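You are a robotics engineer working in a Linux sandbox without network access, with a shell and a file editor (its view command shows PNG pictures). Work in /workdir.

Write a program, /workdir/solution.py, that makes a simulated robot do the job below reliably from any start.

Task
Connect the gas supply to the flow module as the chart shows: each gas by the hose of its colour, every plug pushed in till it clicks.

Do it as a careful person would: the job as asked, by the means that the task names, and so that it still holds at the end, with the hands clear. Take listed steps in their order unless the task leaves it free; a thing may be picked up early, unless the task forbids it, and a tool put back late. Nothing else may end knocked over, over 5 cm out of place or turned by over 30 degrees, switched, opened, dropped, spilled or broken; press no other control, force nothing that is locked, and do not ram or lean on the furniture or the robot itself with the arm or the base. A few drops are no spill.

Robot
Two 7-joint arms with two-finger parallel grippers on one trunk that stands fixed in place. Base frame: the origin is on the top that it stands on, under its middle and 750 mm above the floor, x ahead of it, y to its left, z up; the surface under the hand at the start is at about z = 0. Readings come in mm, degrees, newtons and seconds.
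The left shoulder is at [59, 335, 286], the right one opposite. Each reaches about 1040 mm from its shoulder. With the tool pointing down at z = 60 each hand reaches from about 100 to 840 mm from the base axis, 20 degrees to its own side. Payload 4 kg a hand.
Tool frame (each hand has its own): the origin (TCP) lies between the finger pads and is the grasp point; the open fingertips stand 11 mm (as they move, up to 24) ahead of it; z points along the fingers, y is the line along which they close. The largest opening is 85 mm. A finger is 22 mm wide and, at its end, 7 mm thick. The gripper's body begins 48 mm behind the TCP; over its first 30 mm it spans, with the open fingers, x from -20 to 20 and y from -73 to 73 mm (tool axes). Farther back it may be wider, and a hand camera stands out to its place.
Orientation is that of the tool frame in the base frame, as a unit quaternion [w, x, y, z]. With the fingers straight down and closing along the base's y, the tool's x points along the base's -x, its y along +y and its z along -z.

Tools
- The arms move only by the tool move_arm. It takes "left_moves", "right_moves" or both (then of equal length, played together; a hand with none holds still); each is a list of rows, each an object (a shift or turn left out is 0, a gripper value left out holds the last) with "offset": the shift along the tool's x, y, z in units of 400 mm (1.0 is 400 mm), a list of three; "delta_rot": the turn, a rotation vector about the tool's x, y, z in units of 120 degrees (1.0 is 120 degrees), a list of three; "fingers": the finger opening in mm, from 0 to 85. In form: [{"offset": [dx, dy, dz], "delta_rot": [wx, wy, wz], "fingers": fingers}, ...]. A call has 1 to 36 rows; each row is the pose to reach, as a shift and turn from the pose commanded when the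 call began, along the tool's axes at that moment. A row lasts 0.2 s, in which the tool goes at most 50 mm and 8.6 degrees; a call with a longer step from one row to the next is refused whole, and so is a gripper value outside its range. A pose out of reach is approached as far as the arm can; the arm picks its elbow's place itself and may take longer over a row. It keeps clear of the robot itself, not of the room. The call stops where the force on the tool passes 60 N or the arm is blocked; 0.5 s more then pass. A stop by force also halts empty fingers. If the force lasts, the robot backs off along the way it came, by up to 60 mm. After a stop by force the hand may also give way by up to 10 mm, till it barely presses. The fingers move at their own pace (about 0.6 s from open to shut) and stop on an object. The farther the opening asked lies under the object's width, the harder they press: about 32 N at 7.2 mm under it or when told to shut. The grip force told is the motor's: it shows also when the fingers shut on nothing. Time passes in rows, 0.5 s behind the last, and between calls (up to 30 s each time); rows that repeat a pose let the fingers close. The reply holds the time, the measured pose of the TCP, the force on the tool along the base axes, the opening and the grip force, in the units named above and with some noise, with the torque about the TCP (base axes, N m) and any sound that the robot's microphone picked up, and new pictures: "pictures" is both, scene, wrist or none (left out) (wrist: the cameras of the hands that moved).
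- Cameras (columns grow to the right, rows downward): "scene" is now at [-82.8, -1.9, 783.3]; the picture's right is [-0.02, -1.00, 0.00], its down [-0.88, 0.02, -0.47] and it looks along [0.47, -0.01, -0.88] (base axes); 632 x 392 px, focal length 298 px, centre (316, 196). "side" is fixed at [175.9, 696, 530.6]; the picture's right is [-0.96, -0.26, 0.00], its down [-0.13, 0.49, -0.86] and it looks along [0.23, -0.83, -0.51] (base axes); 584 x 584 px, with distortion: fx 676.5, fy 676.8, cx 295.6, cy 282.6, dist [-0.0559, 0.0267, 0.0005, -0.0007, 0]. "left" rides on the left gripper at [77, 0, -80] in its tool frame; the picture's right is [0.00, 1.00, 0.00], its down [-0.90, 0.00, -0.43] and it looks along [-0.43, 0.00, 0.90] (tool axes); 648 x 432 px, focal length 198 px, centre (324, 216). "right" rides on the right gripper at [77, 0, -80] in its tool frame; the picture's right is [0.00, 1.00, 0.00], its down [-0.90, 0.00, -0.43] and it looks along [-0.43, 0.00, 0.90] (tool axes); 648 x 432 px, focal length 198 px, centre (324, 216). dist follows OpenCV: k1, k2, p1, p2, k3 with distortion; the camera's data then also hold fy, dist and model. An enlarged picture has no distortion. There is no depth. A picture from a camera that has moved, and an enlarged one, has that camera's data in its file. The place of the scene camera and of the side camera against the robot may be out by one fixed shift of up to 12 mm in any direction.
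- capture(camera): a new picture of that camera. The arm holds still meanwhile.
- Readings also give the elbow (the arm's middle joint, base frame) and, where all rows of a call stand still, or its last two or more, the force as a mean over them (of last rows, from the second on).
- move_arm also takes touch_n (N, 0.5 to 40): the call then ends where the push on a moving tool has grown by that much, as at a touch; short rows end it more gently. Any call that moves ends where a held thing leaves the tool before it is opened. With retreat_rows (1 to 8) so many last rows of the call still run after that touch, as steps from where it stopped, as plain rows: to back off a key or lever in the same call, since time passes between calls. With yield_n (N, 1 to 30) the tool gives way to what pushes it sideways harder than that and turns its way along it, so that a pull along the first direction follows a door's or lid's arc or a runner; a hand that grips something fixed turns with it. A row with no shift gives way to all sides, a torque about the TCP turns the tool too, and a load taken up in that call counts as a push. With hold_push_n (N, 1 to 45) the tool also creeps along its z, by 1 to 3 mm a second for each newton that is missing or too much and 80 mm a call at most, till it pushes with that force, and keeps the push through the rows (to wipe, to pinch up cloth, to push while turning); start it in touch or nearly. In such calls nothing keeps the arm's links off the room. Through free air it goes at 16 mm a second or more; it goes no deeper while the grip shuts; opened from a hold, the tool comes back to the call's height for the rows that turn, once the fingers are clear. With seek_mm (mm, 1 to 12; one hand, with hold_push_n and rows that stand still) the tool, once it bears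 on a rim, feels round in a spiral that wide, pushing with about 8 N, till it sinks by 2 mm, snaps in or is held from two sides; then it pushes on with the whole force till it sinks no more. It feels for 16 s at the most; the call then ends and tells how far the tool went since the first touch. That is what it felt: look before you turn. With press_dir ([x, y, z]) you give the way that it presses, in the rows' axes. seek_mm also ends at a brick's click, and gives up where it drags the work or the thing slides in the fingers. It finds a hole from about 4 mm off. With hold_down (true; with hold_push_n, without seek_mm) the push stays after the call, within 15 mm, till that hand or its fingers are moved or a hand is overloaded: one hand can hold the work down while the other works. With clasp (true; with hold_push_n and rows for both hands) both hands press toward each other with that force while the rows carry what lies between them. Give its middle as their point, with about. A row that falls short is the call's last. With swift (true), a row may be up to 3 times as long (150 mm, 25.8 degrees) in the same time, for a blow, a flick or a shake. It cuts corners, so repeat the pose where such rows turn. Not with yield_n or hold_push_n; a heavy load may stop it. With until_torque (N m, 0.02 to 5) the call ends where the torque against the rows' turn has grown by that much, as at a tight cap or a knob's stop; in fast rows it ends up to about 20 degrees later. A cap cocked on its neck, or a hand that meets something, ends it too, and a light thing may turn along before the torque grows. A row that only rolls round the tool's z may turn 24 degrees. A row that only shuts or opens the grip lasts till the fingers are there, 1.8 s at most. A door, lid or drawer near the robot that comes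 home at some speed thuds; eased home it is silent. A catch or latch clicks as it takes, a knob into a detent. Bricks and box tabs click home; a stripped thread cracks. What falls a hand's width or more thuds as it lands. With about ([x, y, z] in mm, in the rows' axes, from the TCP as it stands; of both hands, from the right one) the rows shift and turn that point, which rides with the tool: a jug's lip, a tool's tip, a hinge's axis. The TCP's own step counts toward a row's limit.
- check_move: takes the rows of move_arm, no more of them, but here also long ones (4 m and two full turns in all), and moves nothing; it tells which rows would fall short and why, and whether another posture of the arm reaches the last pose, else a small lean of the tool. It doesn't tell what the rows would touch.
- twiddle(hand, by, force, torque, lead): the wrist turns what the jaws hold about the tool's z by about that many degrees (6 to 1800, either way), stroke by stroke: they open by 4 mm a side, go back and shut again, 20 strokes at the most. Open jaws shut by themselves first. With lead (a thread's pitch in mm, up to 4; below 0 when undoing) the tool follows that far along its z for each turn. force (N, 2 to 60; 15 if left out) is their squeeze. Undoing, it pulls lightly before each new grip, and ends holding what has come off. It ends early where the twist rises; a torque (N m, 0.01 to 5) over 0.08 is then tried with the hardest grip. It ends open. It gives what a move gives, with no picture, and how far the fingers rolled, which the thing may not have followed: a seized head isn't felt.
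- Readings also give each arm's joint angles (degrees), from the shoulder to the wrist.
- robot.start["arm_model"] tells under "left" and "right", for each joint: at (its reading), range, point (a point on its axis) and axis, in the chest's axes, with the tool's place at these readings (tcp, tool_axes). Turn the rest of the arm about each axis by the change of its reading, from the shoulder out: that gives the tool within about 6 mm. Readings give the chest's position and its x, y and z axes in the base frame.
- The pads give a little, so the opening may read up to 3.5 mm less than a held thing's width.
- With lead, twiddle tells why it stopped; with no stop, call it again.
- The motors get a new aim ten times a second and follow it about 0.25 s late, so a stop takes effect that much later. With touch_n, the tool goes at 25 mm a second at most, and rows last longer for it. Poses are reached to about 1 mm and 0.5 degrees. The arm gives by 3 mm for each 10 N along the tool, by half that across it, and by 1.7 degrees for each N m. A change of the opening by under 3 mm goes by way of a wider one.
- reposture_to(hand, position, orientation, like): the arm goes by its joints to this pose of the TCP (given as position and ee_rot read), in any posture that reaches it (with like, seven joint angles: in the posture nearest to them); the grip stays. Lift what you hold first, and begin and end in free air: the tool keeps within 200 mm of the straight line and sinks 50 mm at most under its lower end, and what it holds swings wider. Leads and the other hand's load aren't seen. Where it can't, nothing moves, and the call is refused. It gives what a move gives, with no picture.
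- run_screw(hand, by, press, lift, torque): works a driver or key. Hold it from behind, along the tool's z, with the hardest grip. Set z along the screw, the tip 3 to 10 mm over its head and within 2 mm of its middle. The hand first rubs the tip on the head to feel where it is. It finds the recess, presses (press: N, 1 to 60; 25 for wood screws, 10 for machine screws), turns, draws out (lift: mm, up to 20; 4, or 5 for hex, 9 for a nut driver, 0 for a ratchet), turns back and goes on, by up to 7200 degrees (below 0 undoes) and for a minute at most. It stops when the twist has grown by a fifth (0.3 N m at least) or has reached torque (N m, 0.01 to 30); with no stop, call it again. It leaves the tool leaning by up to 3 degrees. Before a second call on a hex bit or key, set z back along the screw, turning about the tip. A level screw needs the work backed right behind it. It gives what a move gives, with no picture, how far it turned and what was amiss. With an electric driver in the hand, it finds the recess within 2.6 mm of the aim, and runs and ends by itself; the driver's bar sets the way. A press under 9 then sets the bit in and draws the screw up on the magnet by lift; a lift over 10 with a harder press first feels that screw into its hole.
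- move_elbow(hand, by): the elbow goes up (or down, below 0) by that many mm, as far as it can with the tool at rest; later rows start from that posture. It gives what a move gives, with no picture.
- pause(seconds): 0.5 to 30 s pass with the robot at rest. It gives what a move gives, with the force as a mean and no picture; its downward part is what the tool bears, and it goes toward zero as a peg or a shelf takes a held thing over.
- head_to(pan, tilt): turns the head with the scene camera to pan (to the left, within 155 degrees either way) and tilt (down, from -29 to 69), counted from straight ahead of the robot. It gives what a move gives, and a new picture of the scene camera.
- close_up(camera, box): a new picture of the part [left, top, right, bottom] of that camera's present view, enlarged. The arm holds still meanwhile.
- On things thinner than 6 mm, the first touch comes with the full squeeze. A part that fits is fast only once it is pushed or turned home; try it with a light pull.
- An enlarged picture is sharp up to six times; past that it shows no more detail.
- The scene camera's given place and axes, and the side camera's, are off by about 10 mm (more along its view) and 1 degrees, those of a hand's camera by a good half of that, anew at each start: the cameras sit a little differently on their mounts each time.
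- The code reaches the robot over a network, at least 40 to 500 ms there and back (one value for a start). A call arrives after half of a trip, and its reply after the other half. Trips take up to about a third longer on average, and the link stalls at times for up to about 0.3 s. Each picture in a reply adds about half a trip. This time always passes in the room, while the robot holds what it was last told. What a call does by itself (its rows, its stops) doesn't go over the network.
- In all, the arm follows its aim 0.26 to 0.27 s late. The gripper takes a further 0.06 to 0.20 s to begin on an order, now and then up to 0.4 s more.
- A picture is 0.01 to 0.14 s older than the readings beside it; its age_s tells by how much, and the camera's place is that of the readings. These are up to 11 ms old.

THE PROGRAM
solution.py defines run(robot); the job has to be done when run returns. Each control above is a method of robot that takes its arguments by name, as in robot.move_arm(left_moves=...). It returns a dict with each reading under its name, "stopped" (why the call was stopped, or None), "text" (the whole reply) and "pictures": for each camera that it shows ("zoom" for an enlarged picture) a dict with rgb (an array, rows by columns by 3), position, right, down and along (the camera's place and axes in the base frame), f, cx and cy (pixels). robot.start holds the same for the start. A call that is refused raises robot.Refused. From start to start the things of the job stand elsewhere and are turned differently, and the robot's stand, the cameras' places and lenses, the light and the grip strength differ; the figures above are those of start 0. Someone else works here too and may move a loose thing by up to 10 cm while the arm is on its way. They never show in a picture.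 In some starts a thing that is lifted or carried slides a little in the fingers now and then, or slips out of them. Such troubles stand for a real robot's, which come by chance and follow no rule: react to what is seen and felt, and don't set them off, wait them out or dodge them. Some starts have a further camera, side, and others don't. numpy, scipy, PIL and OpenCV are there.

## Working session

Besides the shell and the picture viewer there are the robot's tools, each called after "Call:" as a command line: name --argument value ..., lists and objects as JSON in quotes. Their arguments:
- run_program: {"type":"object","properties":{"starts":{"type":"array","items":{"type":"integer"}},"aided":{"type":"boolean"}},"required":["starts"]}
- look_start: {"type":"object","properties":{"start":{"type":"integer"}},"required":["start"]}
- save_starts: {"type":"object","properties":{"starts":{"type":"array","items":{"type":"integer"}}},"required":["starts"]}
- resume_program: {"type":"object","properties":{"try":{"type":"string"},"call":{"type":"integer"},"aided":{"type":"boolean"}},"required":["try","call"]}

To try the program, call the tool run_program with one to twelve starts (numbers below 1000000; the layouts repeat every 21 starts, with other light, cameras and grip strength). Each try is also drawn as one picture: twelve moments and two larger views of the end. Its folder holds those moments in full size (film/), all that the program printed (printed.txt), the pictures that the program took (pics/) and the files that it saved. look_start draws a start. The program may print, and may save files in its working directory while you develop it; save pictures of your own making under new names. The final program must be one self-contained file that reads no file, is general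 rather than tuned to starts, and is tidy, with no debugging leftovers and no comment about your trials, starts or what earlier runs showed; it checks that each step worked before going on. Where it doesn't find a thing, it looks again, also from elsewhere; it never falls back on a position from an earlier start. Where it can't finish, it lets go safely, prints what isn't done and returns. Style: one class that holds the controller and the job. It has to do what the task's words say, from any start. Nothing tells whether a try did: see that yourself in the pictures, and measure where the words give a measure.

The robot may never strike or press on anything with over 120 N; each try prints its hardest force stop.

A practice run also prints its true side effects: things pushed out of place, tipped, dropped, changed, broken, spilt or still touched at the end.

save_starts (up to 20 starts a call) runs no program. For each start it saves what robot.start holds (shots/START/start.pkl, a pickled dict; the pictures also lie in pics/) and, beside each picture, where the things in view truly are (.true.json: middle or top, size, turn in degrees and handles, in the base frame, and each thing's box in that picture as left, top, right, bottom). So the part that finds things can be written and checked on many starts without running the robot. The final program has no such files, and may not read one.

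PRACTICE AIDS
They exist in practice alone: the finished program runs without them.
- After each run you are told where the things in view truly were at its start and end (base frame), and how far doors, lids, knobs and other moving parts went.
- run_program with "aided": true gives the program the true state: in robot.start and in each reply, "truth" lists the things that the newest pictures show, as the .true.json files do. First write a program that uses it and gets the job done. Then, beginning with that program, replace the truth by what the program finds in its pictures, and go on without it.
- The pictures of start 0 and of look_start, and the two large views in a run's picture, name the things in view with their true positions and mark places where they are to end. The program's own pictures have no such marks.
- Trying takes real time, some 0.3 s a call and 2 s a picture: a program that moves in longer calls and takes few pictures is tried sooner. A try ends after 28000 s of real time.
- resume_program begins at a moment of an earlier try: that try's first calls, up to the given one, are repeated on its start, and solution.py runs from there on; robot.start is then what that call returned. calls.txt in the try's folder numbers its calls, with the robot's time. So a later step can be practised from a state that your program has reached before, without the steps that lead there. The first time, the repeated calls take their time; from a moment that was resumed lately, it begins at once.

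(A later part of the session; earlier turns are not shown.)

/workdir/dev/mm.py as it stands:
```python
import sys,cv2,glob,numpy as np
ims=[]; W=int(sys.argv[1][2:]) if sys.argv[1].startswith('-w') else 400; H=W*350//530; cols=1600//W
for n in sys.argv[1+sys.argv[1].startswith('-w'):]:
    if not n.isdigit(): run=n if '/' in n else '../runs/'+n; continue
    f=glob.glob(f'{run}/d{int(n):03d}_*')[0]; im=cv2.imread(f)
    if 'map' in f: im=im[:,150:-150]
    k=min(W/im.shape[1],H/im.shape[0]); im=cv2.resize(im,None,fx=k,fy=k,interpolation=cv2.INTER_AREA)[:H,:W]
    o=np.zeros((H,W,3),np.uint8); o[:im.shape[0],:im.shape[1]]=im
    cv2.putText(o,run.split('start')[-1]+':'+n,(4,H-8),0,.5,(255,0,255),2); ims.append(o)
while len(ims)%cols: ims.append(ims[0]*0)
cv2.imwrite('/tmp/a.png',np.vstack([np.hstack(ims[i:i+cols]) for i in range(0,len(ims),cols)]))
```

View /tmp/a.png

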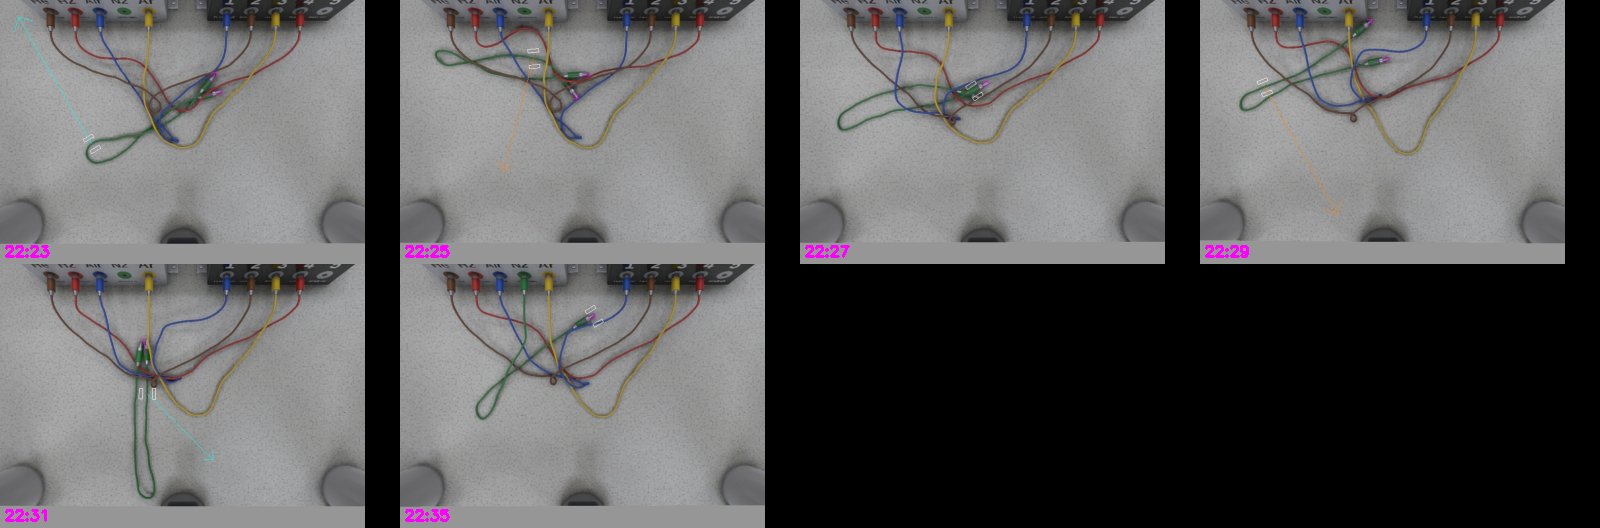

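Call:
run_program --starts '[23,24,25,26,28,32,41]'

```text
start 23: the program ran to its end; ended at 901 s after 537 calls; force stops 0; side effects: none; picture: runs/019_start23/film.png
truly, at the start (base frame, mm): brown hose middle [354.0, -318.0, 4.0]; brown hose plug middle [267.0, -178.0, 7.0], turned 19.0 degrees; brown hose plug middle [306.0, -163.0, 7.0], turned 21.0 degrees; red hose middle [404.0, 148.0, 3.0]; red hose plug middle [376.0, -9.0, 7.0], turned 168.0 degrees; red hose plug middle [417.0, -18.0, 7.0], turned -12.0 degrees; blue hose middle [331.0, -328.0, 4.0]; blue hose plug middle [358.0, -168.0, 7.0], turned -24.0 degrees; blue hose plug middle [398.0, -179.0, 7.0], turned -8.0 degrees; green hose middle [321.0, 144.0, 4.0]; green hose plug middle [301.0, -19.0, 7.0], turned -4.0 degrees; green hose plug middle [341.0, -18.0, 7.0], turned 2.0 degrees; yellow hose middle [245.0, 71.0, 3.0]; yellow hose plug middle [156.0, -67.0, 7.0], turned 153.0 degrees; yellow hose plug middle [192.0, -83.0, 7.0], turned 154.0 degrees; green banded collection tube middle [446.0, -615.0, 48.0], turned -90.0 degrees
truly, at the end (base frame, mm): brown hose middle [344.0, -4.0, 23.0]; brown hose plug middle [463.0, -179.0, 40.0], turned -19.0 degrees; brown hose plug middle [463.0, 197.0, 40.0], turned 92.0 degrees; red hose middle [360.0, -81.0, 20.0]; red hose plug middle [463.0, -271.0, 40.0], turned -92.0 degrees; red hose plug middle [463.0, 151.0, 40.0], turned -91.0 degrees; blue hose middle [346.0, -46.0, 15.0]; blue hose plug middle [462.0, 105.0, 40.0], turned -87.0 degrees; blue hose plug middle [461.0, -133.0, 40.0], turned -89.0 degrees; green hose middle [337.0, -131.0, 17.0]; green hose plug middle [462.0, -317.0, 40.0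], turned -94.0 degrees; green hose plug middle [463.0, 59.0, 40.0], turned -107.0 degrees; yellow hose middle [340.0, -104.0, 21.0]; yellow hose plug middle [462.0, -225.0, 40.0], turned 104.0 degrees; yellow hose plug middle [462.0, 13.0, 40.0], turned 99.0 degrees; purple banded collection tube middle [370.0, -615.0, 48.0], turned -90.0 degrees
All five hoses are connected.

start 24: the program ran to its end; ended at 615 s after 369 calls; force stops 0; side effects: none; picture: runs/019_start24/film.png
truly, at the start (base frame, mm): brown hose middle [286.0, -388.0, 3.0]; brown hose plug middle [264.0, -225.0, 7.0], turned 0.0 degrees; brown hose plug middle [305.0, -225.0, 7.0], turned 178.0 degrees; red hose middle [327.0, 64.0, 4.0]; red hose plug middle [256.0, -83.0, 7.0], turned -18.0 degrees; red hose plug middle [293.0, -96.0, 7.0], turned -19.0 degrees; blue hose middle [417.0, -381.0, 3.0]; blue hose plug middle [374.0, -235.0, 7.0], turned 28.0 degrees; blue hose plug middle [410.0, -215.0, 7.0], turned -152.0 degrees; green hose middle [382.0, 95.0, 4.0]; green hose plug middle [421.0, -64.0, 7.0], turned 21.0 degrees; green hose plug middle [458.0, -50.0, 7.0], turned 21.0 degrees; yellow hose middle [216.0, 178.0, 3.0]; yellow hose plug middle [191.0, 16.0, 7.0], turned 178.0 degrees; yellow hose plug middle [231.0, 15.0, 7.0], turned 178.0 degrees; green banded collection tube middle [446.0, -615.0, 48.0], turned -90.0 degrees
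truly, at the end (base frame, mm): brown hose middle [353.0, 24.0, 18.0]; brown hose plug middle [463.0, 197.0, 40.0], turned -89.0 degrees; brown hose plug middle [463.0, -179.0, 40.0], turned 92.0 degrees; red hose middle [389.0, -62.0, 27.0]; red hose plug middle [463.0, 151.0, 40.0], turned 88.0 degrees; red hose plug middle [463.0, -270.0, 40.0], turned 85.0 degrees; blue hose middle [351.0, -4.0, 16.0]; blue hose plug middle [463.0, 105.0, 40.0], turned -89.0 degrees; blue hose plug middle [463.0, -133.0, 40.0], turned 90.0 degrees; green hose middle [395.0, -115.0, 25.0]; green hose plug middle [463.0, 59.0, 40.0], turned 91.0 degrees; green hose plug middle [463.0, -317.0, 40.0], turned 90.0 degrees; yellow hose middle [332.0, -129.0, 18.0]; yellow hose plug middle [463.0, -225.0, 40.0], turned -87.0 degrees; yellow hose plug middle [463.0, 13.0, 40.0], turned -86.0 degrees; purple banded collection tube middle [370.0, -615.0, 48.0], turned -90.0 degrees
All five hoses are connected.

start 25: the program ran to its end; ended at 630 s after 406 calls; force stops 0; side effects: none; picture: runs/019_start25/film.png
truly, at the start (base frame, mm): brown hose middle [233.0, -236.0, 5.0]; brown hose plug middle [170.0, -86.0, 7.0], turned -168.0 degrees; brown hose plug middle [209.0, -73.0, 7.0], turned -165.0 degrees; red hose middle [364.0, 171.0, 3.0]; red hose plug middle [348.0, 14.0, 7.0], turned 170.0 degrees; red hose plug middle [388.0, 7.0, 7.0], turned -10.0 degrees; blue hose middle [244.0, -237.0, 13.0]; blue hose plug middle [296.0, -86.0, 7.0], turned -20.0 degrees; blue hose plug middle [335.0, -101.0, 7.0], turned -33.0 degrees; green hose middle [277.0, 204.0, 7.0]; green hose plug middle [267.0, 42.0, 7.0], turned -7.0 degrees; green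 hose plug middle [311.0, 46.0, 7.0], turned -169.0 degrees; yellow hose middle [205.0, 179.0, 6.0]; yellow hose plug middle [110.0, 41.0, 7.0], turned 148.0 degrees; yellow hose plug middle [151.0, 35.0, 7.0], turned 168.0 degrees
truly, at the end (base frame, mm): brown hose middle [294.0, 30.0, 16.0]; brown hose plug middle [413.0, 247.0, 40.0], turned 94.0 degrees; brown hose plug middle [413.0, -129.0, 40.0], turned 89.0 degrees; red hose middle [306.0, -27.0, 34.0]; red hose plug middle [413.0, -221.0, 40.0], turned -92.0 degrees; red hose plug middle [413.0, 201.0, 40.0], turned -96.0 degrees; blue hose middle [307.0, -9.0, 24.0]; blue hose plug middle [413.0, 155.0, 40.0], turned -91.0 degrees; blue hose plug middle [413.0, -83.0, 40.0], turned -90.0 degrees; green hose middle [313.0, -74.0, 30.0]; green hose plug middle [413.0, -267.0, 40.0], turned 90.0 degrees; green hose plug middle [413.0, 109.0, 40.0], turned 89.0 degrees; yellow hose middle [286.0, -46.0, 39.0]; yellow hose plug middle [413.0, -175.0, 40.0], turned 91.0 degrees; yellow hose plug middle [413.0, 63.0, 40.0], turned -87.0 degrees; red banded collection tube middle [358.0, -565.0, 48.0], turned -90.0 degrees
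All five hoses are connected.

start 26: the program ran to its end; ended at 674 s after 370 calls; force stops 0; side effects: none; picture: runs/019_start26/film.png
truly, at the start (base frame, mm): brown hose middle [310.0, -173.0, 3.0]; brown hose plug middle [210.0, -43.0, 7.0], turned 30.0 degrees; brown hose plug middle [246.0, -22.0, 7.0], turned -152.0 degrees; red hose middle [356.0, 232.0, 3.0]; red hose plug middle [352.0, 72.0, 7.0], turned 4.0 degrees; red hose plug middle [394.0, 69.0, 7.0], turned 7.0 degrees; blue hose middle [370.0, -199.0, 4.0]; blue hose plug middle [320.0, -46.0, 7.0], turned 13.0 degrees; blue hose plug middle [362.0, -36.0, 7.0], turned -167.0 degrees; green hose middle [268.0, 234.0, 5.0]; green hose plug middle [267.0, 68.0, 7.0], turned -179.0 degrees; green hose plug middle [308.0, 78.0, 7.0], turned -172.0 degrees; yellow hose middle [264.0, 225.0, 5.0]; yellow hose plug middle [170.0, 88.0, 7.0], turned 153.0 degrees; yellow hose plug middle [209.0, 74.0, 7.0], turned 153.0 degrees; green banded collection tube middle [396.0, -565.0, 48.0], turned -90.0 degrees
truly, at the end (base frame, mm): brown hose middle [287.0, 48.0, 22.0]; brown hose plug middle [412.0, -129.0, 40.0], turned 103.0 degrees; brown hose plug middle [413.0, 247.0, 40.0], turned -112.0 degrees; red hose middle [324.0, -9.0, 22.0]; red hose plug middle [413.0, 201.0, 40.0], turned 92.0 degrees; red hose plug middle [413.0, -220.0, 40.0], turned 83.0 degrees; blue hose middle [298.0, 20.0, 28.0]; blue hose plug middle [413.0, -83.0, 40.0], turned -89.0 degrees; blue hose plug middle [412.0, 155.0, 40.0], turned 91.0 degrees; green hose middle [290.0, -75.0, 16.0]; green hose plug middle [413.0, -267.0, 40.0], turned -82.0 degrees; green hose plug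 middle [413.0, 109.0, 40.0], turned -91.0 degrees; yellow hose middle [318.0, -15.0, 27.0]; yellow hose plug middle [413.0, 63.0, 40.0], turned -85.0 degrees; yellow hose plug middle [413.0, -175.0, 40.0], turned 86.0 degrees; red banded collection tube middle [358.0, -565.0, 48.0], turned -90.0 degrees
All five hoses are connected.

start 28: the program ran to its end; ended at 965 s after 554 calls; force stops 0; side effects: none; picture: runs/019_start28/film.png
truly, at the start (base frame, mm): brown hose middle [188.0, -352.0, 4.0]; brown hose plug middle [238.0, -198.0, 7.0], turned -29.0 degrees; brown hose plug middle [270.0, -210.0, 7.0], turned -29.0 degrees; red hose middle [333.0, 178.0, 3.0]; red hose plug middle [333.0, 14.0, 7.0], turned -173.0 degrees; red hose plug middle [373.0, 19.0, 7.0], turned 7.0 degrees; blue hose middle [249.0, -274.0, 3.0]; blue hose plug middle [316.0, -123.0, 7.0], turned -16.0 degrees; blue hose plug middle [351.0, -148.0, 7.0], turned 154.0 degrees; green hose middle [147.0, 56.0, 3.0]; green hose plug middle [167.0, -107.0, 7.0], turned 14.0 degrees; green hose plug middle [205.0, -97.0, 7.0], turned -167.0 degrees; yellow hose middle [52.0, 128.0, 3.0]; yellow hose plug middle [118.0, -22.0, 7.0], turned -149.0 degrees; yellow hose plug middle [153.0, -1.0, 7.0], turned -149.0 degrees
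truly, at the end (base frame, mm): brown hose middle [338.0, -10.0, 35.0]; brown hose plug middle [413.0, -179.0, 40.0], turned -91.0 degrees; brown hose plug middle [413.0, 197.0, 40.0], turned -90.0 degrees; red hose middle [296.0, -62.0, 18.0]; red hose plug middle [413.0, -271.0, 40.0], turned 105.0 degrees; red hose plug middle [413.0, 151.0, 40.0], turned 103.0 degrees; blue hose middle [286.0, -75.0, 15.0]; blue hose plug middle [413.0, 105.0, 40.0], turned 87.0 degrees; blue hose plug middle [413.0, -133.0, 40.0], turned -86.0 degrees; green hose middle [317.0, -110.0, 25.0]; green hose plug middle [410.0, 59.0, 39.0], turned -102.0 degrees; green hose plug middle [413.0, -316.0, 40.0], turned 91.0 degrees; yellow hose middle [291.0, -80.0, 19.0]; yellow hose plug middle [413.0, -225.0, 40.0], turned 91.0 degrees; yellow hose plug middle [412.0, 13.0, 40.0], turned -105.0 degrees; red banded collection tube middle [358.0, -615.0, 48.0], turned -90.0 degrees
All five hoses are connected.

start 32: the program ran to its end; ended at 803 s after 441 calls; force stops 0; side effects: none; picture: runs/019_start32/film.png
truly, at the start (base frame, mm): brown hose middle [297.0, -210.0, 6.0]; brown hose plug middle [216.0, -71.0, 7.0], turned 21.0 degrees; brown hose plug middle [255.0, -57.0, 7.0], turned -160.0 degrees; red hose middle [306.0, 241.0, 5.0]; red hose plug middle [350.0, 82.0, 7.0], turned -161.0 degrees; red hose plug middle [388.0, 100.0, 7.0], turned 22.0 degrees; blue hose middle [231.0, -291.0, 3.0]; blue hose plug middle [293.0, -140.0, 7.0], turned -29.0 degrees; blue hose plug middle [328.0, -160.0, 7.0], turned 150.0 degrees; green hose middle [322.0, 125.0, 4.0]; green hose plug middle [324.0, 2.0, 7.0], turned 44.0 degrees; green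 hose plug middle [369.0, -53.0, 7.0], turned 2.0 degrees; yellow hose middle [257.0, 222.0, 4.0]; yellow hose plug middle [193.0, 71.0, 7.0], turned -20.0 degrees; yellow hose plug middle [231.0, 60.0, 7.0], turned -11.0 degrees
truly, at the end (base frame, mm): brown hose middle [286.0, 39.0, 20.0]; brown hose plug middle [413.0, 247.0, 40.0], turned -89.0 degrees; brown hose plug middle [413.0, -129.0, 40.0], turned 94.0 degrees; red hose middle [298.0, -10.0, 20.0]; red hose plug middle [413.0, -220.0, 40.0], turned 90.0 degrees; red hose plug middle [413.0, 201.0, 40.0], turned 93.0 degrees; blue hose middle [282.0, 5.0, 22.0]; blue hose plug middle [413.0, -83.0, 39.0], turned 82.0 degrees; blue hose plug middle [413.0, 155.0, 40.0], turned 92.0 degrees; green hose middle [307.0, -79.0, 22.0]; green hose plug middle [413.0, -267.0, 40.0], turned -90.0 degrees; green hose plug middle [413.0, 109.0, 40.0], turned -90.0 degrees; yellow hose middle [278.0, -32.0, 23.0]; yellow hose plug middle [413.0, 63.0, 40.0], turned -90.0 degrees; yellow hose plug middle [413.0, -174.0, 40.0], turned 92.0 degrees; red banded collection tube middle [358.0, -565.0, 48.0], turned -90.0 degrees
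All five hoses are connected.

start 41: the simulator could not run this start; take another
```

```bash
cd /workdir/dev; for s in 23 28; do echo "== $s"; python lg.py ../runs/019_start$s | sed 's/the commanded pose is now[^{]*//g; s/STOP  it sank[^|]*|//g' | cut -c1-300; done; grep -n "INSPECT\|PRESS" ../runs/019_start*/log.txt | cut -c9-130
```

```text
== 23

56 s0l10 red(417,-10,-102)>01 R r0 y-52 c3.9 d001 | ref r0 o49 c3.06 u0 | hNone w13.7 | LAID 358,-57,28,-45
90 s0l10 red(360,-78,-88)>01 R r0 y-88 c1.1 d003 | ref r0 o25 c1.98 u30 | ease [-0.5 -10.3 -0.7] | h[1.8 -0. 16.3 14.8] OK
129 s1l9 red(381,-24,-90)>13 R r49 y-86 c3.2 d005 | ref r49 o20 c3.25 u0 | ease [1.5 0.5 -0.4] | grip 2.8 z 24.2 | LAID 383,110,25,-90
166 s1l9 red(380,59,-89)>13 R r0 y-89 c0.6 d007 | ref r0 o20 c0.25 u0 | h[-0.8 -0. 19.6 6.4] OK
203 s2l8 green(370,-52,-82)>03 R r0 y-82 c0.3 d009 | ref r0 o25 c0.00 u0 | h[-1.9 -0.1 19.9 7.2] OK
238 s3l7 green(312,-50,-90)>14 R r0 y-90 c0.3 d011 | ref r0 o25 c0.02 u0 | h[-1.5 -0. 20. 7.4] OK
274 s4l6 blue(396,-185,80)>10 L r0 y80 c0.5 d013 | STOP None  {left: ([-6.9, 4.4, -0.6, -0.2, 0.2, -0.]), right: ([-0.7, 0.6, -1.6, -0.3, -0.1, 0.2])} {left: [0.1, -0.1, 0.0], right: [0.2, 0.1, -0 | ref r0 o25 c0.01 u0 | h[-2.2 -1.8 19.3 6.5] | h[-2.2 -1.8 19.4 5.9] |  push F['[6.4, -0.4, 1.4]'] | o
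331 s5l5 blue(354,-141,65)>02 L r0 y65 c0.2 d015 | ref r0 o25 c0.00 u0 | h[-1. -1.8 19. 7.6] OK
364 s6l4 brown(255,-182,96)>11 L r0 y96 c0.3 d017 | ref r0 o25 c0.01 u0 | h[-5.3 -1.8 20.9 7.2] OK
399 s7l3 yellow(157,-111,-126)>04 R r0 y-126 c0.9 d019 | ref r0 o25 c0.26 u0 | h[2.6 -0.2 19.5 6.8] OK
442 s8l2 yellow(114,-73,-124)>12 R r0 y-124 c0.7 d021 | ref r0 o25 c0.35 u0 | h[1.3 0. 19.5 7.5] OK
482 s9l1 brown(297,-85,103)>00 L r0 y103 c8.2 d023 | ref r0 o25 c6.66 u-42 | ease [11.6 -37.2 -0.7] | grip 2.9 z 25.2 | take False
521 NEXT seated 9 loose 0 None d025_map.jpg
526 NEXT seated 9 loose 0 None d026_map.jpg | grip 14.1 z 61.2 | push F['[1.6, -0.2, 0.1]'] | PRESS (0, 3) 1.8000000000000043 | INSPECT 0 False [None, 0.6, 0.0, 1.8, 0.0] d027_insp.jpg | INSPECT 1 True [1.2, 0.2, 0.2, 0.6, 1.2] d028_insp.jpg
564 s9l1 brown(482,-185,360)>00 L r94 y46 c14.4 d029 | ref r94 o34 c14.36 u0 | grip 2.4 z 27.0 | ease [84.5 -145.5 -2.] | LAID 377,-183,27,46
597 NEXT seated 9 loose 0 None d031_map.jpg
602 s9l1 brown(282,-63,97)>00 L r0 y97 c7.6 d032 | ref r0 o25 c5.93 u42 | ease [-9.7 37.9 3.] | grip 2.7 z 26.1 | take False | STOP None  {left: ([3.3, -1.1, 12.3, 0.2, 0.1, -0.1])} {left: [0.4, 0.1, -0.2]} | STOP None  {left: ([-2.8, -0.3, -13. , -0.4, -0.1, 0.4])} {left: [-0.2, 0.1, -1.0]} | ROSE 
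639 s9l1 brown(276,-60,110)>00 L r0 y110 c5.3 d034 | ref r0 o25 c5.25 u42 | ease [0.7 5.2 1.8] | grip 6.8 z 26.9 | take False
676 s9l1 brown(256,-58,104)>00 L r0 y104 c3.8 d036 | ref r0 o25 c3.77 u42 | ease [-12.6 38.5 -0.8] | ease [-11.5 34. -0.7] | grip 6.9 z 25.2 | take False
711 s9l1 brown(254,-62,103)>00 L r0 y103 c6.0 d038 | ref r0 o25 c5.93 u42 | ease [-1.8 11.9 -0.1] | grip 6.7 z 25.5 | take False
747 s9l1 brown(264,-96,109)>00 L r0 y109 c6.0 d040 | ref r0 o25 c9.44 u42 | ease [-15.5 33.6 5.2] | ease [1.7 0.1 5.4] | grip 14.3 z 31.3 | STOP None  {left: ([6.2, 4.3, -2.6, 0.5, 0.8, -0.8])} {left: [8.3, 9.0, -1.5]} | ease [-0.7 -0.2 6.4] | LAID 347,-147,33,90
792 s9l1 brown(307,-140,120)>00 L r163 y38 c8.8 d042 | ref r163 o47 c8.80 u0 | grip 3.2 z 24.7 | LAID 281,-338,25,-12 | STOP None  {left: ([-0.5, 2.3, -58.3, -0.1, 0.2, -0.4])} {left: [0.6, 0.6, 0.0]} | ease [-0.5 2.3 -58.3] | ROSE [281.4 -337.1 201. -11.8 0.2 -0.6]
824 s9l1 brown(319,-196,102)>00 L r78 y84 c5.5 d044 | ref r78 o20 c5.48 u0 | grip 3.5 z 24.1 | LAID 243,-354,25,45 | STOP None  {left: ([-0.3, 2.4, -79. , 0.1, -0.1, -0.2])} {left: [0.0, 0.1, -0.2]} | ease [-0.3 2.4 -79.] | ROSE [243.3 -352. 180.4 45.3 0.1 -0.]
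858 s9l1 brown(310,-304,49)>00 L r0 y29 c0.4 d046 | ref r0 o35 c0.33 u0 | h[-4.9 -1.7 18.9 10.] OK | INSPECT 0 True [0.4, 0.6, 0.6, 0.4, 0.6] d048_insp.jpg | INSPECT 1 True [1.2, 1.0, 1.0, 0.6, 1.4] d049_insp.jpg
== 28

56 s0l10 red(370,24,-80)>01 R r0 y-30 c2.3 d001 | ref r0 o34 c1.98 u0 | h[0.1 -1.4 21.9 17.2] OK
91 s1l9 red(328,27,-74)>13 R r0 y-74 c0.4 d003 | ref r0 o25 c0.15 u0 | h[-0.4 -1.5 20.2 7.3] OK
129 s2l8 blue(310,-130,54)>02 L r0 y54 c0.4 d005 | ref r0 o25 c0.00 u0 | h[-4.8 -1.1 20.5 6.5] OK
168 s3l6 blue(391,-140,75)>10 L r0 y25 c2.8 d007 | ref r0 o49 c2.62 u0 | h[-5.8 -1.2 22. 19.3] OK
201 s4l6 green(170,-101,-75)>03 R r0 y-75 c0.5 d009 | ref r0 o25 c0.10 u0 | h[-1. -1.5 19.9 6.9] OK
246 s5l5 green(198,-90,-76)>14 L r0 y-46 c1.6 d011 | ref r0 o39 c1.00 u0 | h[-3.8 -1.2 19.1 6.] OK | STOP None  {left: ([2.6, 3.8, -28.4, -0.2, 0. , -0.5])} {left: [-1.1, 0.1, -0.2]}
285 s6l3 yellow(249,-138,-75)>04 L r123 y100 c3.9 d013 | ref r123 o20 c3.88 u0 | grip 3.2 z 24.9 | STOP None  {left: ([14.7, -24.5, 0.3, -2.4, 0.4, -0.2])} {left: [-0.4, -0.1, -0.7]} | ease [14.7 -24.5 0.3] | LAID 152,100,25,115
335 s6l3 yellow(195,-18,-66)>04 L r0 y-66 c0.2 d015 | ref r0 o25 c0.00 u0 | h[0.6 -1.1 18.8 7.7] OK
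368 s7l2 yellow(112,-30,-88)>12 R r0 y-138 c3.2 d017 | ref r0 o49 c3.01 u0 | grip 13.9 z 27.7 | h[-2.9 -1.5 23.3 15.9] OK
413 s8l1 brown(315,-186,103)>11 L r0 y103 c6.0 d019 | ref r0 o20 c5.68 u42 | hNone w14.2 | ease [34.8 9. -0.9] | ease [2.1 -1. 2.4] | LAID 269,-201,26,119
464 s8l2 brown(248,-130,90)>11 L r94 y66 c4.2 d021 | ref r94 o34 c4.18 u0 | grip 3.5 z 24.5 | LAID 250,-339,26,62 | STOP None  {left: ([-0.6, 0.8, -44.3, 0. , 0. , 0.])} {left: [-0.3, 0.6, 0.6]} | ease [-0.6 0.8 -44.3] | ROSE [249.1 -339.4 214.7 62. -0.3 0.3]
500 s8l2 brown(275,-248,81)>11 L r0 y51 c1.4 d023 | ref r0 o35 c0.33 u0 | h[-1.6 -1.2 19. 8.6] OK
533 s9l1 brown(307,-242,134)>00 L r0 y104 c8.2 d025 | ref r0 o25 c4.14 u0 | h[-8.9 -1. 20.1 9.7] | STOP  the arm was blocked; {left: ([-32. , -160.4, 15.4, 22. , -6.3, -11.])} {left: [2.0, -14.7, -2.2 | INS False | ease [59.1 -44. 2.8] | ease [0.9 -1.7 9.] | LAID 327,35,34,22
578 s9l1 brown(341,34,67)>00 L r0 y27 c10.4 d027 | ref r0 o20 c10.60 u0 | ease [-0.5 -1.1 4.4] | grip 15.3 z 30.3 | ROSE [321.4 -8.2 277.2 68. 7.8 -0.3]
613 s9l1 brown(342,24,48)>00 L r48 y94 c8.6 d029 | ref r48 o19 c8.57 u0 | ease [3.5 -0.8 3.7] | take False
641 s9l1 brown(342,24,50)>00 R r0 y10 c10.5 d031 | ref r0 o25 c10.51 u0 | ease [0.5 -0.1 3.1] | grip 15.5 z 29.9 | STOP None  {right: ([10.2, 7.1, -0.2, -0.6, 1.2, -0.3])} {right: [18.9, 11.7, -9.3]} | ease [75.1 -41.4 -0.2] | ease [1.7 2.2 3.4] | LAID 325,6,31,49
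685 s9l1 brown(329,12,46)>00 R r120 y-102 c8.2 d033 | ref r120 o20 c8.19 u0 | grip 3.1 z 24.3 | LAID 325,-157,27,-61
719 s9l1 brown(302,-28,66)>00 L r0 y66 c8.6 d035 | ref r0 o30 c8.26 u-30 | grip 19.3 z 26.7 | take False
757 s9l1 brown(304,-28,64)>00 L r60 y109 c9.1 d037 | ref r60 o13 c9.07 u0 | ease [1.8 -3.6 3.5] | take False
788 s9l1 brown(304,-26,66)>00 R r0 y56 c9.4 d039 | ref r0 o30 c9.42 u-18 | grip 18.0 z 25.1 | STOP  the held thing left the tool; {right: ([16.6, 20. , -66.2, -0.1, 0.1, -0.])} {right: [1.1, 0.8, | hNone w17.1 | LAID 317,-62,27,45
830 s9l1 brown(316,-40,61)>00 R r0 y41 c8.7 d041 | ref r0 o20 c6.86 u42 | ease [24.9 31.4 3.] | ease [-0.8 -0.4 2.6] | grip 13.9 z 28.5 | ease [0.2 0.7 2.1] | LAID 206,-19,28,45
870 s9l1 brown(207,-16,66)>00 R r0 y66 c1.8 d043 | ref r0 o25 c1.60 u0 | h[-2.6 -1.5 21.4 7.9] OK | grip 13.5 z 57.5 | push F['[3.9, 0.6, 0.1]'] | STOP None  {right: ([6.3, -3. , -0.5, -0.1, 0.9, 1.])} {right: [-0.8, 0.3, -0.2]} | PRESS (0, 3) 8.40000000000001 | INSPECT 0 False [0.6, 0.4, 0.8, 8.4, 
019_start23/log.txt:113:[555]  PRESS (0, 3) 1.8000000000000043
019_start23/log.txt:114:[555]  INSPECT 0 False [None, 0.6, 0.0, 1.8, 0.0] d027_insp.jpg
019_start23/log.txt:115:[560]  INSPECT 1 True [1.2, 0.2, 0.2, 0.6, 1.2] d028_insp.jpg
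019_start23/log.txt:190:[890]  INSPECT 0 True [0.4, 0.6, 0.6, 0.4, 0.6] d048_insp.jpg
019_start23/log.txt:191:[895]  INSPECT 1 True [1.2, 1.0, 1.0, 0.6, 1.4] d049_insp.jpg
019_start24/log.txt:121:[604]  INSPECT 0 True [0.0, -0.2, -0.2, 0.0, -0.4] d029_insp.jpg
019_start24/log.txt:122:[608]  INSPECT 1 True [-0.2, 0.4, -0.2, 0.0, 0.0] d030_insp.jpg
019_start25/log.txt:106:[501]  INSPECT 0 True [None, 0.4, 0.0, 0.2, -0.2] d027_insp.jpg
019_start25/log.txt:107:[506]  INSPECT 1 True [0.4, 0.4, 0.4, 0.8, 0.4] d028_insp.jpg
019_start25/log.txt:127:[619]  INSPECT 0 True [0.2, 0.4, 0.0, 0.4, -0.2] d035_insp.jpg
019_start25/log.txt:128:[624]  INSPECT 1 True [0.2, 0.6, 0.4, 0.8, 0.4] d036_insp.jpg
019_start26/log.txt:126:[662]  INSPECT 0 True [0.2, 0.6, 1.2, 0.6, 0.2] d029_insp.jpg
019_start26/log.txt:127:[667]  INSPECT 1 True [0.4, 1.2, 0.4, 0.6, 0.8] d030_insp.jpg
019_start28/log.txt:191:[926]  PRESS (0, 3) 8.40000000000001
019_start28/log.txt:192:[926]  INSPECT 0 False [0.6, 0.4, 0.8, 8.4, 1.0] d045_insp.jpg
019_start28/log.txt:196:[950]  PRESS (1, 1) 3.600000000000006
019_start28/log.txt:197:[950]  INSPECT 1 False [0.6, 3.6, 0.6, 0.8, 0.8] d046_insp.jpg
019_start28/log.txt:198:[955]  INSPECT 0 True [0.4, 0.4, 0.6, 3.2, 0.8] d047_insp.jpg
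019_start28/log.txt:199:[960]  INSPECT 1 True [0.4, 0.6, 0.6, 0.6, 0.6] d048_insp.jpg
019_start32/log.txt:148:[792]  INSPECT 0 True [0.4, 0.4, 0.4, 0.4, 0.4] d037_insp.jpg
019_start32/log.txt:149:[797]  INSPECT 1 True [0.8, 0.2, 0.6, 0.4, 0.4] d038_insp.jpg
```

```bash
cd /workdir/runs; sed -n '/^\[870\]/,$p' 019_start28/log.txt | cut -c1-300; grep -n "pop\|heard [^Ns]" 019_start28/log.txt | cut -c1-260; echo; sed -n '/^\[201\]/,/^\[246\]/p' 019_start28/log.txt | cut -c1-260;  echo; sed -n '/^\[274\]/,/^\[331\]/p' 019_start23/log.txt | cut -c1-260; cd 019_start28; python -c "
import cv2,numpy as np
ims=[cv2.imread(f'd{n:03d}_insp.jpg') for n in (45,46,47,48)]
cv2.imwrite('/tmp/b.png',np.vstack([np.hstack([i[:150] for i in ims[:2]]),np.hstack([i[:150] for i in ims[2:]])]))"; cd ../../dev; python mm.py 019_start28 19 25 27 29 31 33 35 41
```

```text
[870] NEXT seated 9 loose 1 brown at [206.8 -16.1] yaw 66 sc 1.59 -> (0, 0) right reach 0 pose [205.8 -18.4  24.9  66.    8.    0. ] open 25 cost 1.82 run 0 d043_map.jpg
[876]  refined brown at [206.2 -17.8] yaw 67 sc 1.61 -> (0, 0) right reach 0 pose [205.2 -20.1  24.9  67.2   8.    0. ] open 25 cost 1.60 run 0 d044_near.jpg
[882]  grip 13.4 z 26.0
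[882]  take True
[884]  hold [-2.6 -1.5 21.4  7.9] exp [ 1.3  0.  19.   8.1] w 13.4
[888]  hold [-2.1 -1.5 20.8  7.9] exp [-2.6 -1.5 21.4  7.9] w 13.4
[894]    play STOP stopped in row 2 (right hand): it sank and bears again, or is held from two sides; the commanded pose is now t heard snap {'right': array([18.1,  0.8,  0.5,  0.1, -3.6, -0.5])} {'right': [-0.8, -1.1, -1.0]}
[894]  push True 24.0 4 [10.3, 0.4, 0.8] [401.9 197.2  60.4   0.    4.7  -0.8]
[895]  INSERT brown (0, 0) True
[906]  grip 13.5 z 57.5
[923]  push False 30.0 1 [3.9, 0.6, 0.1] [400.8  59.1  58.3   0.2   7.7  -0.8]
[926]    play STOP None heard None {'right': array([ 6.3, -3. , -0.5, -0.1,  0.9,  1. ])} {'right': [-0.8, 0.3, -0.2]}
[926]  PRESS (0, 3) 8.40000000000001
[926]  INSPECT 0 False [0.6, 0.4, 0.8, 8.4, 1.0] d045_insp.jpg
[936]  grip 14.1 z 58.2
[948]    play STOP stopped in row 2 (right hand): it sank and bears again, or is held from two sides; the commanded pose is now t heard None {'right': array([ 8.8,  2.7,  1. , -0.3, -8.8,  2. ])} {'right': [-0.7, 0.2, -0.5]}
[948]  push False 30.0 1 [8.7, 0.3, 0.4] [ 407.4 -179.5   59.2    0.    -0.8    1.9]
[950]  PRESS (1, 1) 3.600000000000006
[950]  INSPECT 1 False [0.6, 3.6, 0.6, 0.8, 0.8] d046_insp.jpg
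[955]  INSPECT 0 True [0.4, 0.4, 0.6, 3.2, 0.8] d047_insp.jpg
[960]  INSPECT 1 True [0.4, 0.6, 0.6, 0.6, 0.6] d048_insp.jpg

[201] NEXT seated 4 loose 6 green at [ 170.5 -100.9] yaw -75 sc 1.60 -> (0, 3) right reach 0 pose [169.8 -98.5  24.9 -75.    8.    0. ] open 25 cost 0.53 run 0 d009_map.jpg
[216]  refined green at [167.8 -99.8] yaw -74 sc 1.61 -> (0, 3) right reach 0 pose [167.1 -97.3  24.9 -73.8   8.    0. ] open 25 cost 0.10 run 0 d010_near.jpg
[223]  grip 13.7 z 25.4
[223]  take True
[225]  hold [-1.  -1.5 19.9  6.9] exp [-0.7 -0.  18.7  7.7] w 13.7
[230]  hold [-1.1 -1.5 20.3  6.3] exp [-1.  -1.5 19.9  6.9] w 13.7
[237]    play STOP stopped in row 2 (right hand): it sank and bears again, or is held from two sides; the commanded pose is now t heard snap {'right': array([20.9,  0.4,  0.9, -0. , -8. , -1.6])} {'right': [-1.8, 0.3, -0.3]}
[237]  push True 24.0 4 [10.5, 0.5, 0.5] [406.8  59.5  59.9  -0.   -1.7  -1.4]
[238]  INSERT green (0, 3) True
[246] NEXT seated 5 loose 5 green at [197.8 -90.5] yaw -76 sc 1.63 -> (1, 4) left reach 0 pose [194.3 -81.9  24.9 -45.6   8.    0. ] open 39 cost 1.63 run 0 d011_map.jpg

[274] NEXT seated 4 loose 6 blue at [ 396.1 -184.9] yaw 80 sc 1.68 -> (1, 0) left reach 0 pose [ 395.7 -187.4   24.9   79.8    8.     0. ] open 25 cost 0.47 run 0 d013_map.jpg
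[280]    play STOP None heard None {'left': array([-6.9,  4.4, -0.6, -0.2,  0.2, -0. ]), 'right': array([-0.7,  0.6, -1.6, -0.3, -0.1,  0.2])} {'left': [0.1, -0.1, 0.0], 'right': [0.2, 0.1, -0.2]}
[288]  refined blue at [ 396.8 -187. ] yaw 82 sc 1.62 -> (1, 0) left reach 0 pose [ 396.5 -189.4   24.9   82.2    8.     0. ] open 25 cost 0.01 run 0 d014_near.jpg
[294]  grip 14.0 z 25.2
[294]  take True
[296]  hold [-2.2 -1.8 19.3  6.5] exp [ 0.3  0.  18.3  8.1] w 14.0
[301]  hold [-2.2 -1.8 19.4  5.9] exp [-2.2 -1.8 19.3  6.5] w 13.8
[306]    play STOP stopped in row 2 (left hand): it sank and bears again, or is held from two sides; the commanded pose is now th heard None {'left': array([14.6, -0.2,  1.4,  0.2, -3. ,  0.9])} {'left': [-0.8, 0.1, -1.0]}
[306]  push False 24.0 4 [6.4, -0.4, 1.4] [ 450.  -133.5   61.6    0.2    2.9    1.1]
[323]    play ok None heard snap {'left': array([ 2.5, -0.3, -0.2, -0.1, -0.2,  0.8])} {'left': [-6.0, 1.8, 2.1]}
[323]  push True 30.0 1 [2.3, -0.2, -0.3] [ 452.5 -133.8   61.4    0.1    2.6    1.9]
[324]  INSERT blue (1, 0) True
[331] NEXT seated 5 loose 5 blue at [ 354.3 -141.1] yaw 65 sc 1.67 -> (0, 2) left reach 0 pose [ 353.3 -143.4   24.9   65.4    8.     0. ] open 25 cost 0.22 run 0 d015_map.jpg
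```

View /tmp/b.png

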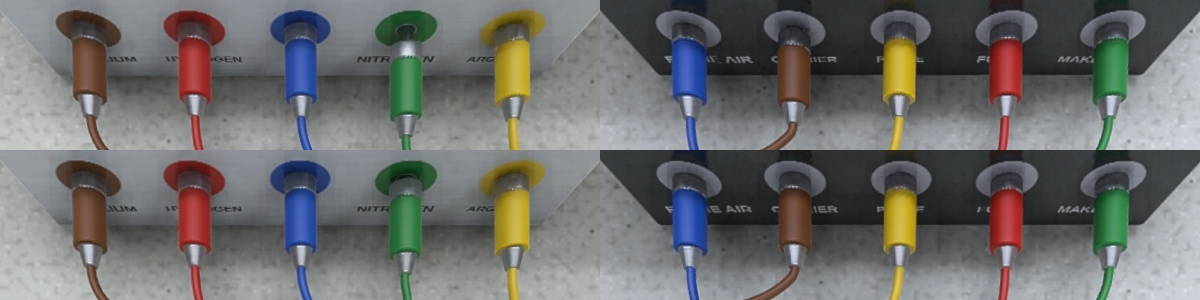

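View /tmp/a.png

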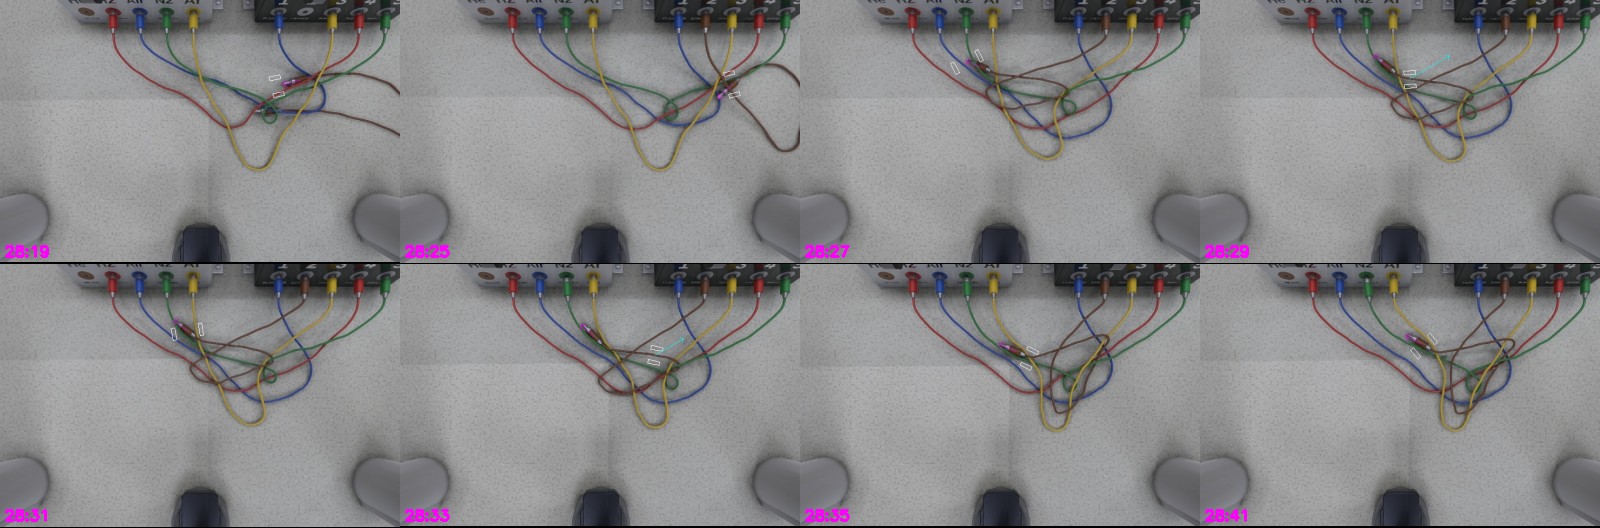

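```bash
cd /workdir/runs; awk '$2>893 && $2<906' 019_start28/calls.txt | tr '\n' ';'; echo; awk '$2>540 && $2<580' 019_start28/calls.txt | tr '\n' ';'; echo; grep "calibrate" 019_start28/log.txt; sed -n '/^\[533\]/,/^\[685\]/p' 019_start28/log.txt | cut -c1-330
```

```text
524 893.8 s move_arm;525 894.8 s move_arm;526 896.9 s move_arm;527 898.3 s move_arm;528 900.0 s reposture_to;529 901.3 s move_arm;530 901.4 s close_up;531 903.1 s move_arm;532 904.5 s move_arm;533 904.6 s close_up;
327 540.7 s reposture_to;328 542.1 s move_arm;329 542.1 s close_up;330 542.7 s check_move;331 544.7 s move_arm;332 547.1 s move_arm;333 547.2 s close_up;334 548.2 s move_arm;335 550.0 s move_arm;336 550.1 s close_up;337 553.9 s move_arm;338 555.4 s move_arm;339 556.7 s move_arm;340 557.5 s move_arm;341 558.7 s move_arm;342 560.4 s move_arm;343 562.5 s move_arm;344 563.9 s move_arm;345 566.1 s move_arm;346 567.7 s move_arm;347 574.3 s move_arm;348 576.6 s reposture_to;349 578.0 s move_arm;350 578.1 s close_up;351 578.2 s close_up;352 578.3 s close_up;353 578.5 s close_up;
[26] calibrate left True [-5.2 -5.6  4.7  0.1  0.6 -0.1] [ 426.   103.6   39.8   -0.   425.9 -226.3   39.8   -0. ]
[48] calibrate right True [ 2.2  2.1 -9.3 -0.3  0.1 -0.3] [ 423.8  103.4   39.6   -0.1  424.  -226.4   39.4    0.1]
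[533] NEXT seated 9 loose 1 brown at [ 307.1 -242.5] yaw 134 sc 1.39 -> (0, 0) left reach 0 pose [ 312.5 -250.    24.9  103.8    8.     0. ] open 34 cost 8.19 run 0 d025_map.jpg
[542]  refined brown at [ 305.3 -240.3] yaw 132 sc 1.48 -> (0, 0) left reach 0 pose [ 309.3 -244.8   24.9  132.     8.     0. ] open 25 cost 4.14 run 0 d026_near.jpg
[548]  grip 13.5 z 26.4
[548]  take True
[550]  hold [-8.9 -1.  20.1  9.7] exp [-4.6 -0.  20.2  7.7] w 13.5
[554]    play STOP stopped in row 16 (left hand): the arm was blocked; the commanded pose is now the measured one heard None {'left': array([ -32. , -160.4,   15.4,   22. ,   -6.3,  -11. ])} {'left': [2.0, -14.7, -2.2]}
[554]  INSERT brown (0, 0) False
[557]    play STOP stopped in row 3 (left hand): the force on the tool changed by as much as was asked; the commanded pose now li heard None {'left': array([ 59.1, -44. ,   2.8, -22.1,  -4.3, -10.6])} {'left': [1.6, -10.1, -1.9]}
[557]  ease [ 59.1 -44.    2.8]
[560]    play STOP stopped in row 6 (left hand): the force on the tool changed by as much as was asked; the commanded pose now li heard None {'left': array([ 0.9, -1.7,  9. , -0.6, -0.2,  0.1])} {'left': [0.7, -5.1, 1.3]}
[560]  ease [ 0.9 -1.7  9. ]
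[560]  LAID [327.2  34.6  34.5  21.6   3.3 -11.3]
[578] NEXT seated 9 loose 1 brown at [340.9  33.5] yaw 67 sc 1.15 -> (0, 0) left reach 0 pose [338.6  32.4  24.9  27.2   8.    0. ] open 44 cost 10.37 run 30 d027_map.jpg
[584]  refined brown at [341.5  34.9] yaw 68 sc 1.21 -> (0, 0) left reach 0 pose [337.9  26.   24.9  67.8   8.    0. ] open 20 cost 10.60 run 0 d028_near.jpg
[590]    play STOP stopped in row 9 (left hand): the force on the tool changed by as much as was asked; the commanded pose now li heard None {'left': array([-0.5, -1.1,  4.4,  0.1, -0.1, -0.2])} {'left': [-0.2, -0.2, 2.3]}
[590]  ease [-0.5 -1.1  4.4]
[596]  grip 15.3 z 30.3
[596]  take True
[607]  ROSE [321.4  -8.2 277.2  68.    7.8  -0.3]
[613] NEXT seated 9 loose 1 brown at [342.5  23.9] yaw 48 sc 1.56 -> (0, 0) left reach 48 pose [320.9 -18.7  23.6  93.5   0.    0. ] open 19 cost 8.57 run 0 d029_map.jpg
[621]  refined brown at [342.5  23.9] yaw 48 sc 1.56 -> (0, 0) left reach 48 pose [317.9 -18.9  23.6  93.5   0.    0. ] open 19 cost 8.57 run 0 d030_near.jpg
[625]    play STOP stopped in row 8 (left hand): the force on the tool changed by as much as was asked; the commanded pose now li heard None {'left': array([ 3.5, -0.8,  3.7,  0.1, -0.5, -0.1])} {'left': [-0.9, -0.7, 2.1]}
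[625]  ease [ 3.5 -0.8  3.7]
[625]  take False
[641] NEXT seated 9 loose 1 brown at [341.5  23.5] yaw 50 sc 1.52 -> (0, 0) right reach 0 pose [339.   23.1  24.9   9.8   8.    0. ] open 44 cost 10.50 run 0 d031_map.jpg
[652]  refined brown at [339.7  23.8] yaw 50 sc 1.59 -> (0, 0) right reach 0 pose [335.8  19.1  25.8  49.8  18.    0. ] open 25 cost 10.51 run 0 d032_near.jpg
[657]    play STOP stopped in row 8 (right hand): the force on the tool changed by as much as was asked; the commanded pose now l heard None {'right': array([ 0.5, -0.1,  3.1, -0.3,  0.1,  0.2])} {'right': [-0.2, 0.4, 2.4]}
[657]  ease [ 0.5 -0.1  3.1]
[663]  grip 15.5 z 29.9
[663]  take True
[665]    play STOP None heard None {'right': array([10.2,  7.1, -0.2, -0.6,  1.2, -0.3])} {'right': [18.9, 11.7, -9.3]}
[667]    play STOP stopped in row 4 (right hand): the force on the tool changed by as much as was asked; the commanded pose now l heard None {'right': array([ 75.1, -41.4,  -0.2,   3.6,   1.8,  -0.7])} {'right': [6.9, 4.0, -4.2]}
[667]  ease [ 75.1 -41.4  -0.2]
[671]    play STOP stopped in row 5 (right hand): the force on the tool changed by as much as was asked; the commanded pose now l heard None {'right': array([ 1.7,  2.2,  3.4,  0.1,  0.4, -0.3])} {'right': [2.0, 2.1, 1.8]}
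[671]  ease [1.7 2.2 3.4]
[671]  LAID [325.1   5.7  30.9  48.9  19.9  -0.3]
[685] NEXT seated 9 loose 1 brown at [328.8  11.5] yaw 46 sc 1.53 -> (0, 0) right reach 120 pose [ 296.4 -103.9   23.6 -102.3    0.     0. ] open 20 cost 8.19 run 0 d033_map.jpg
```

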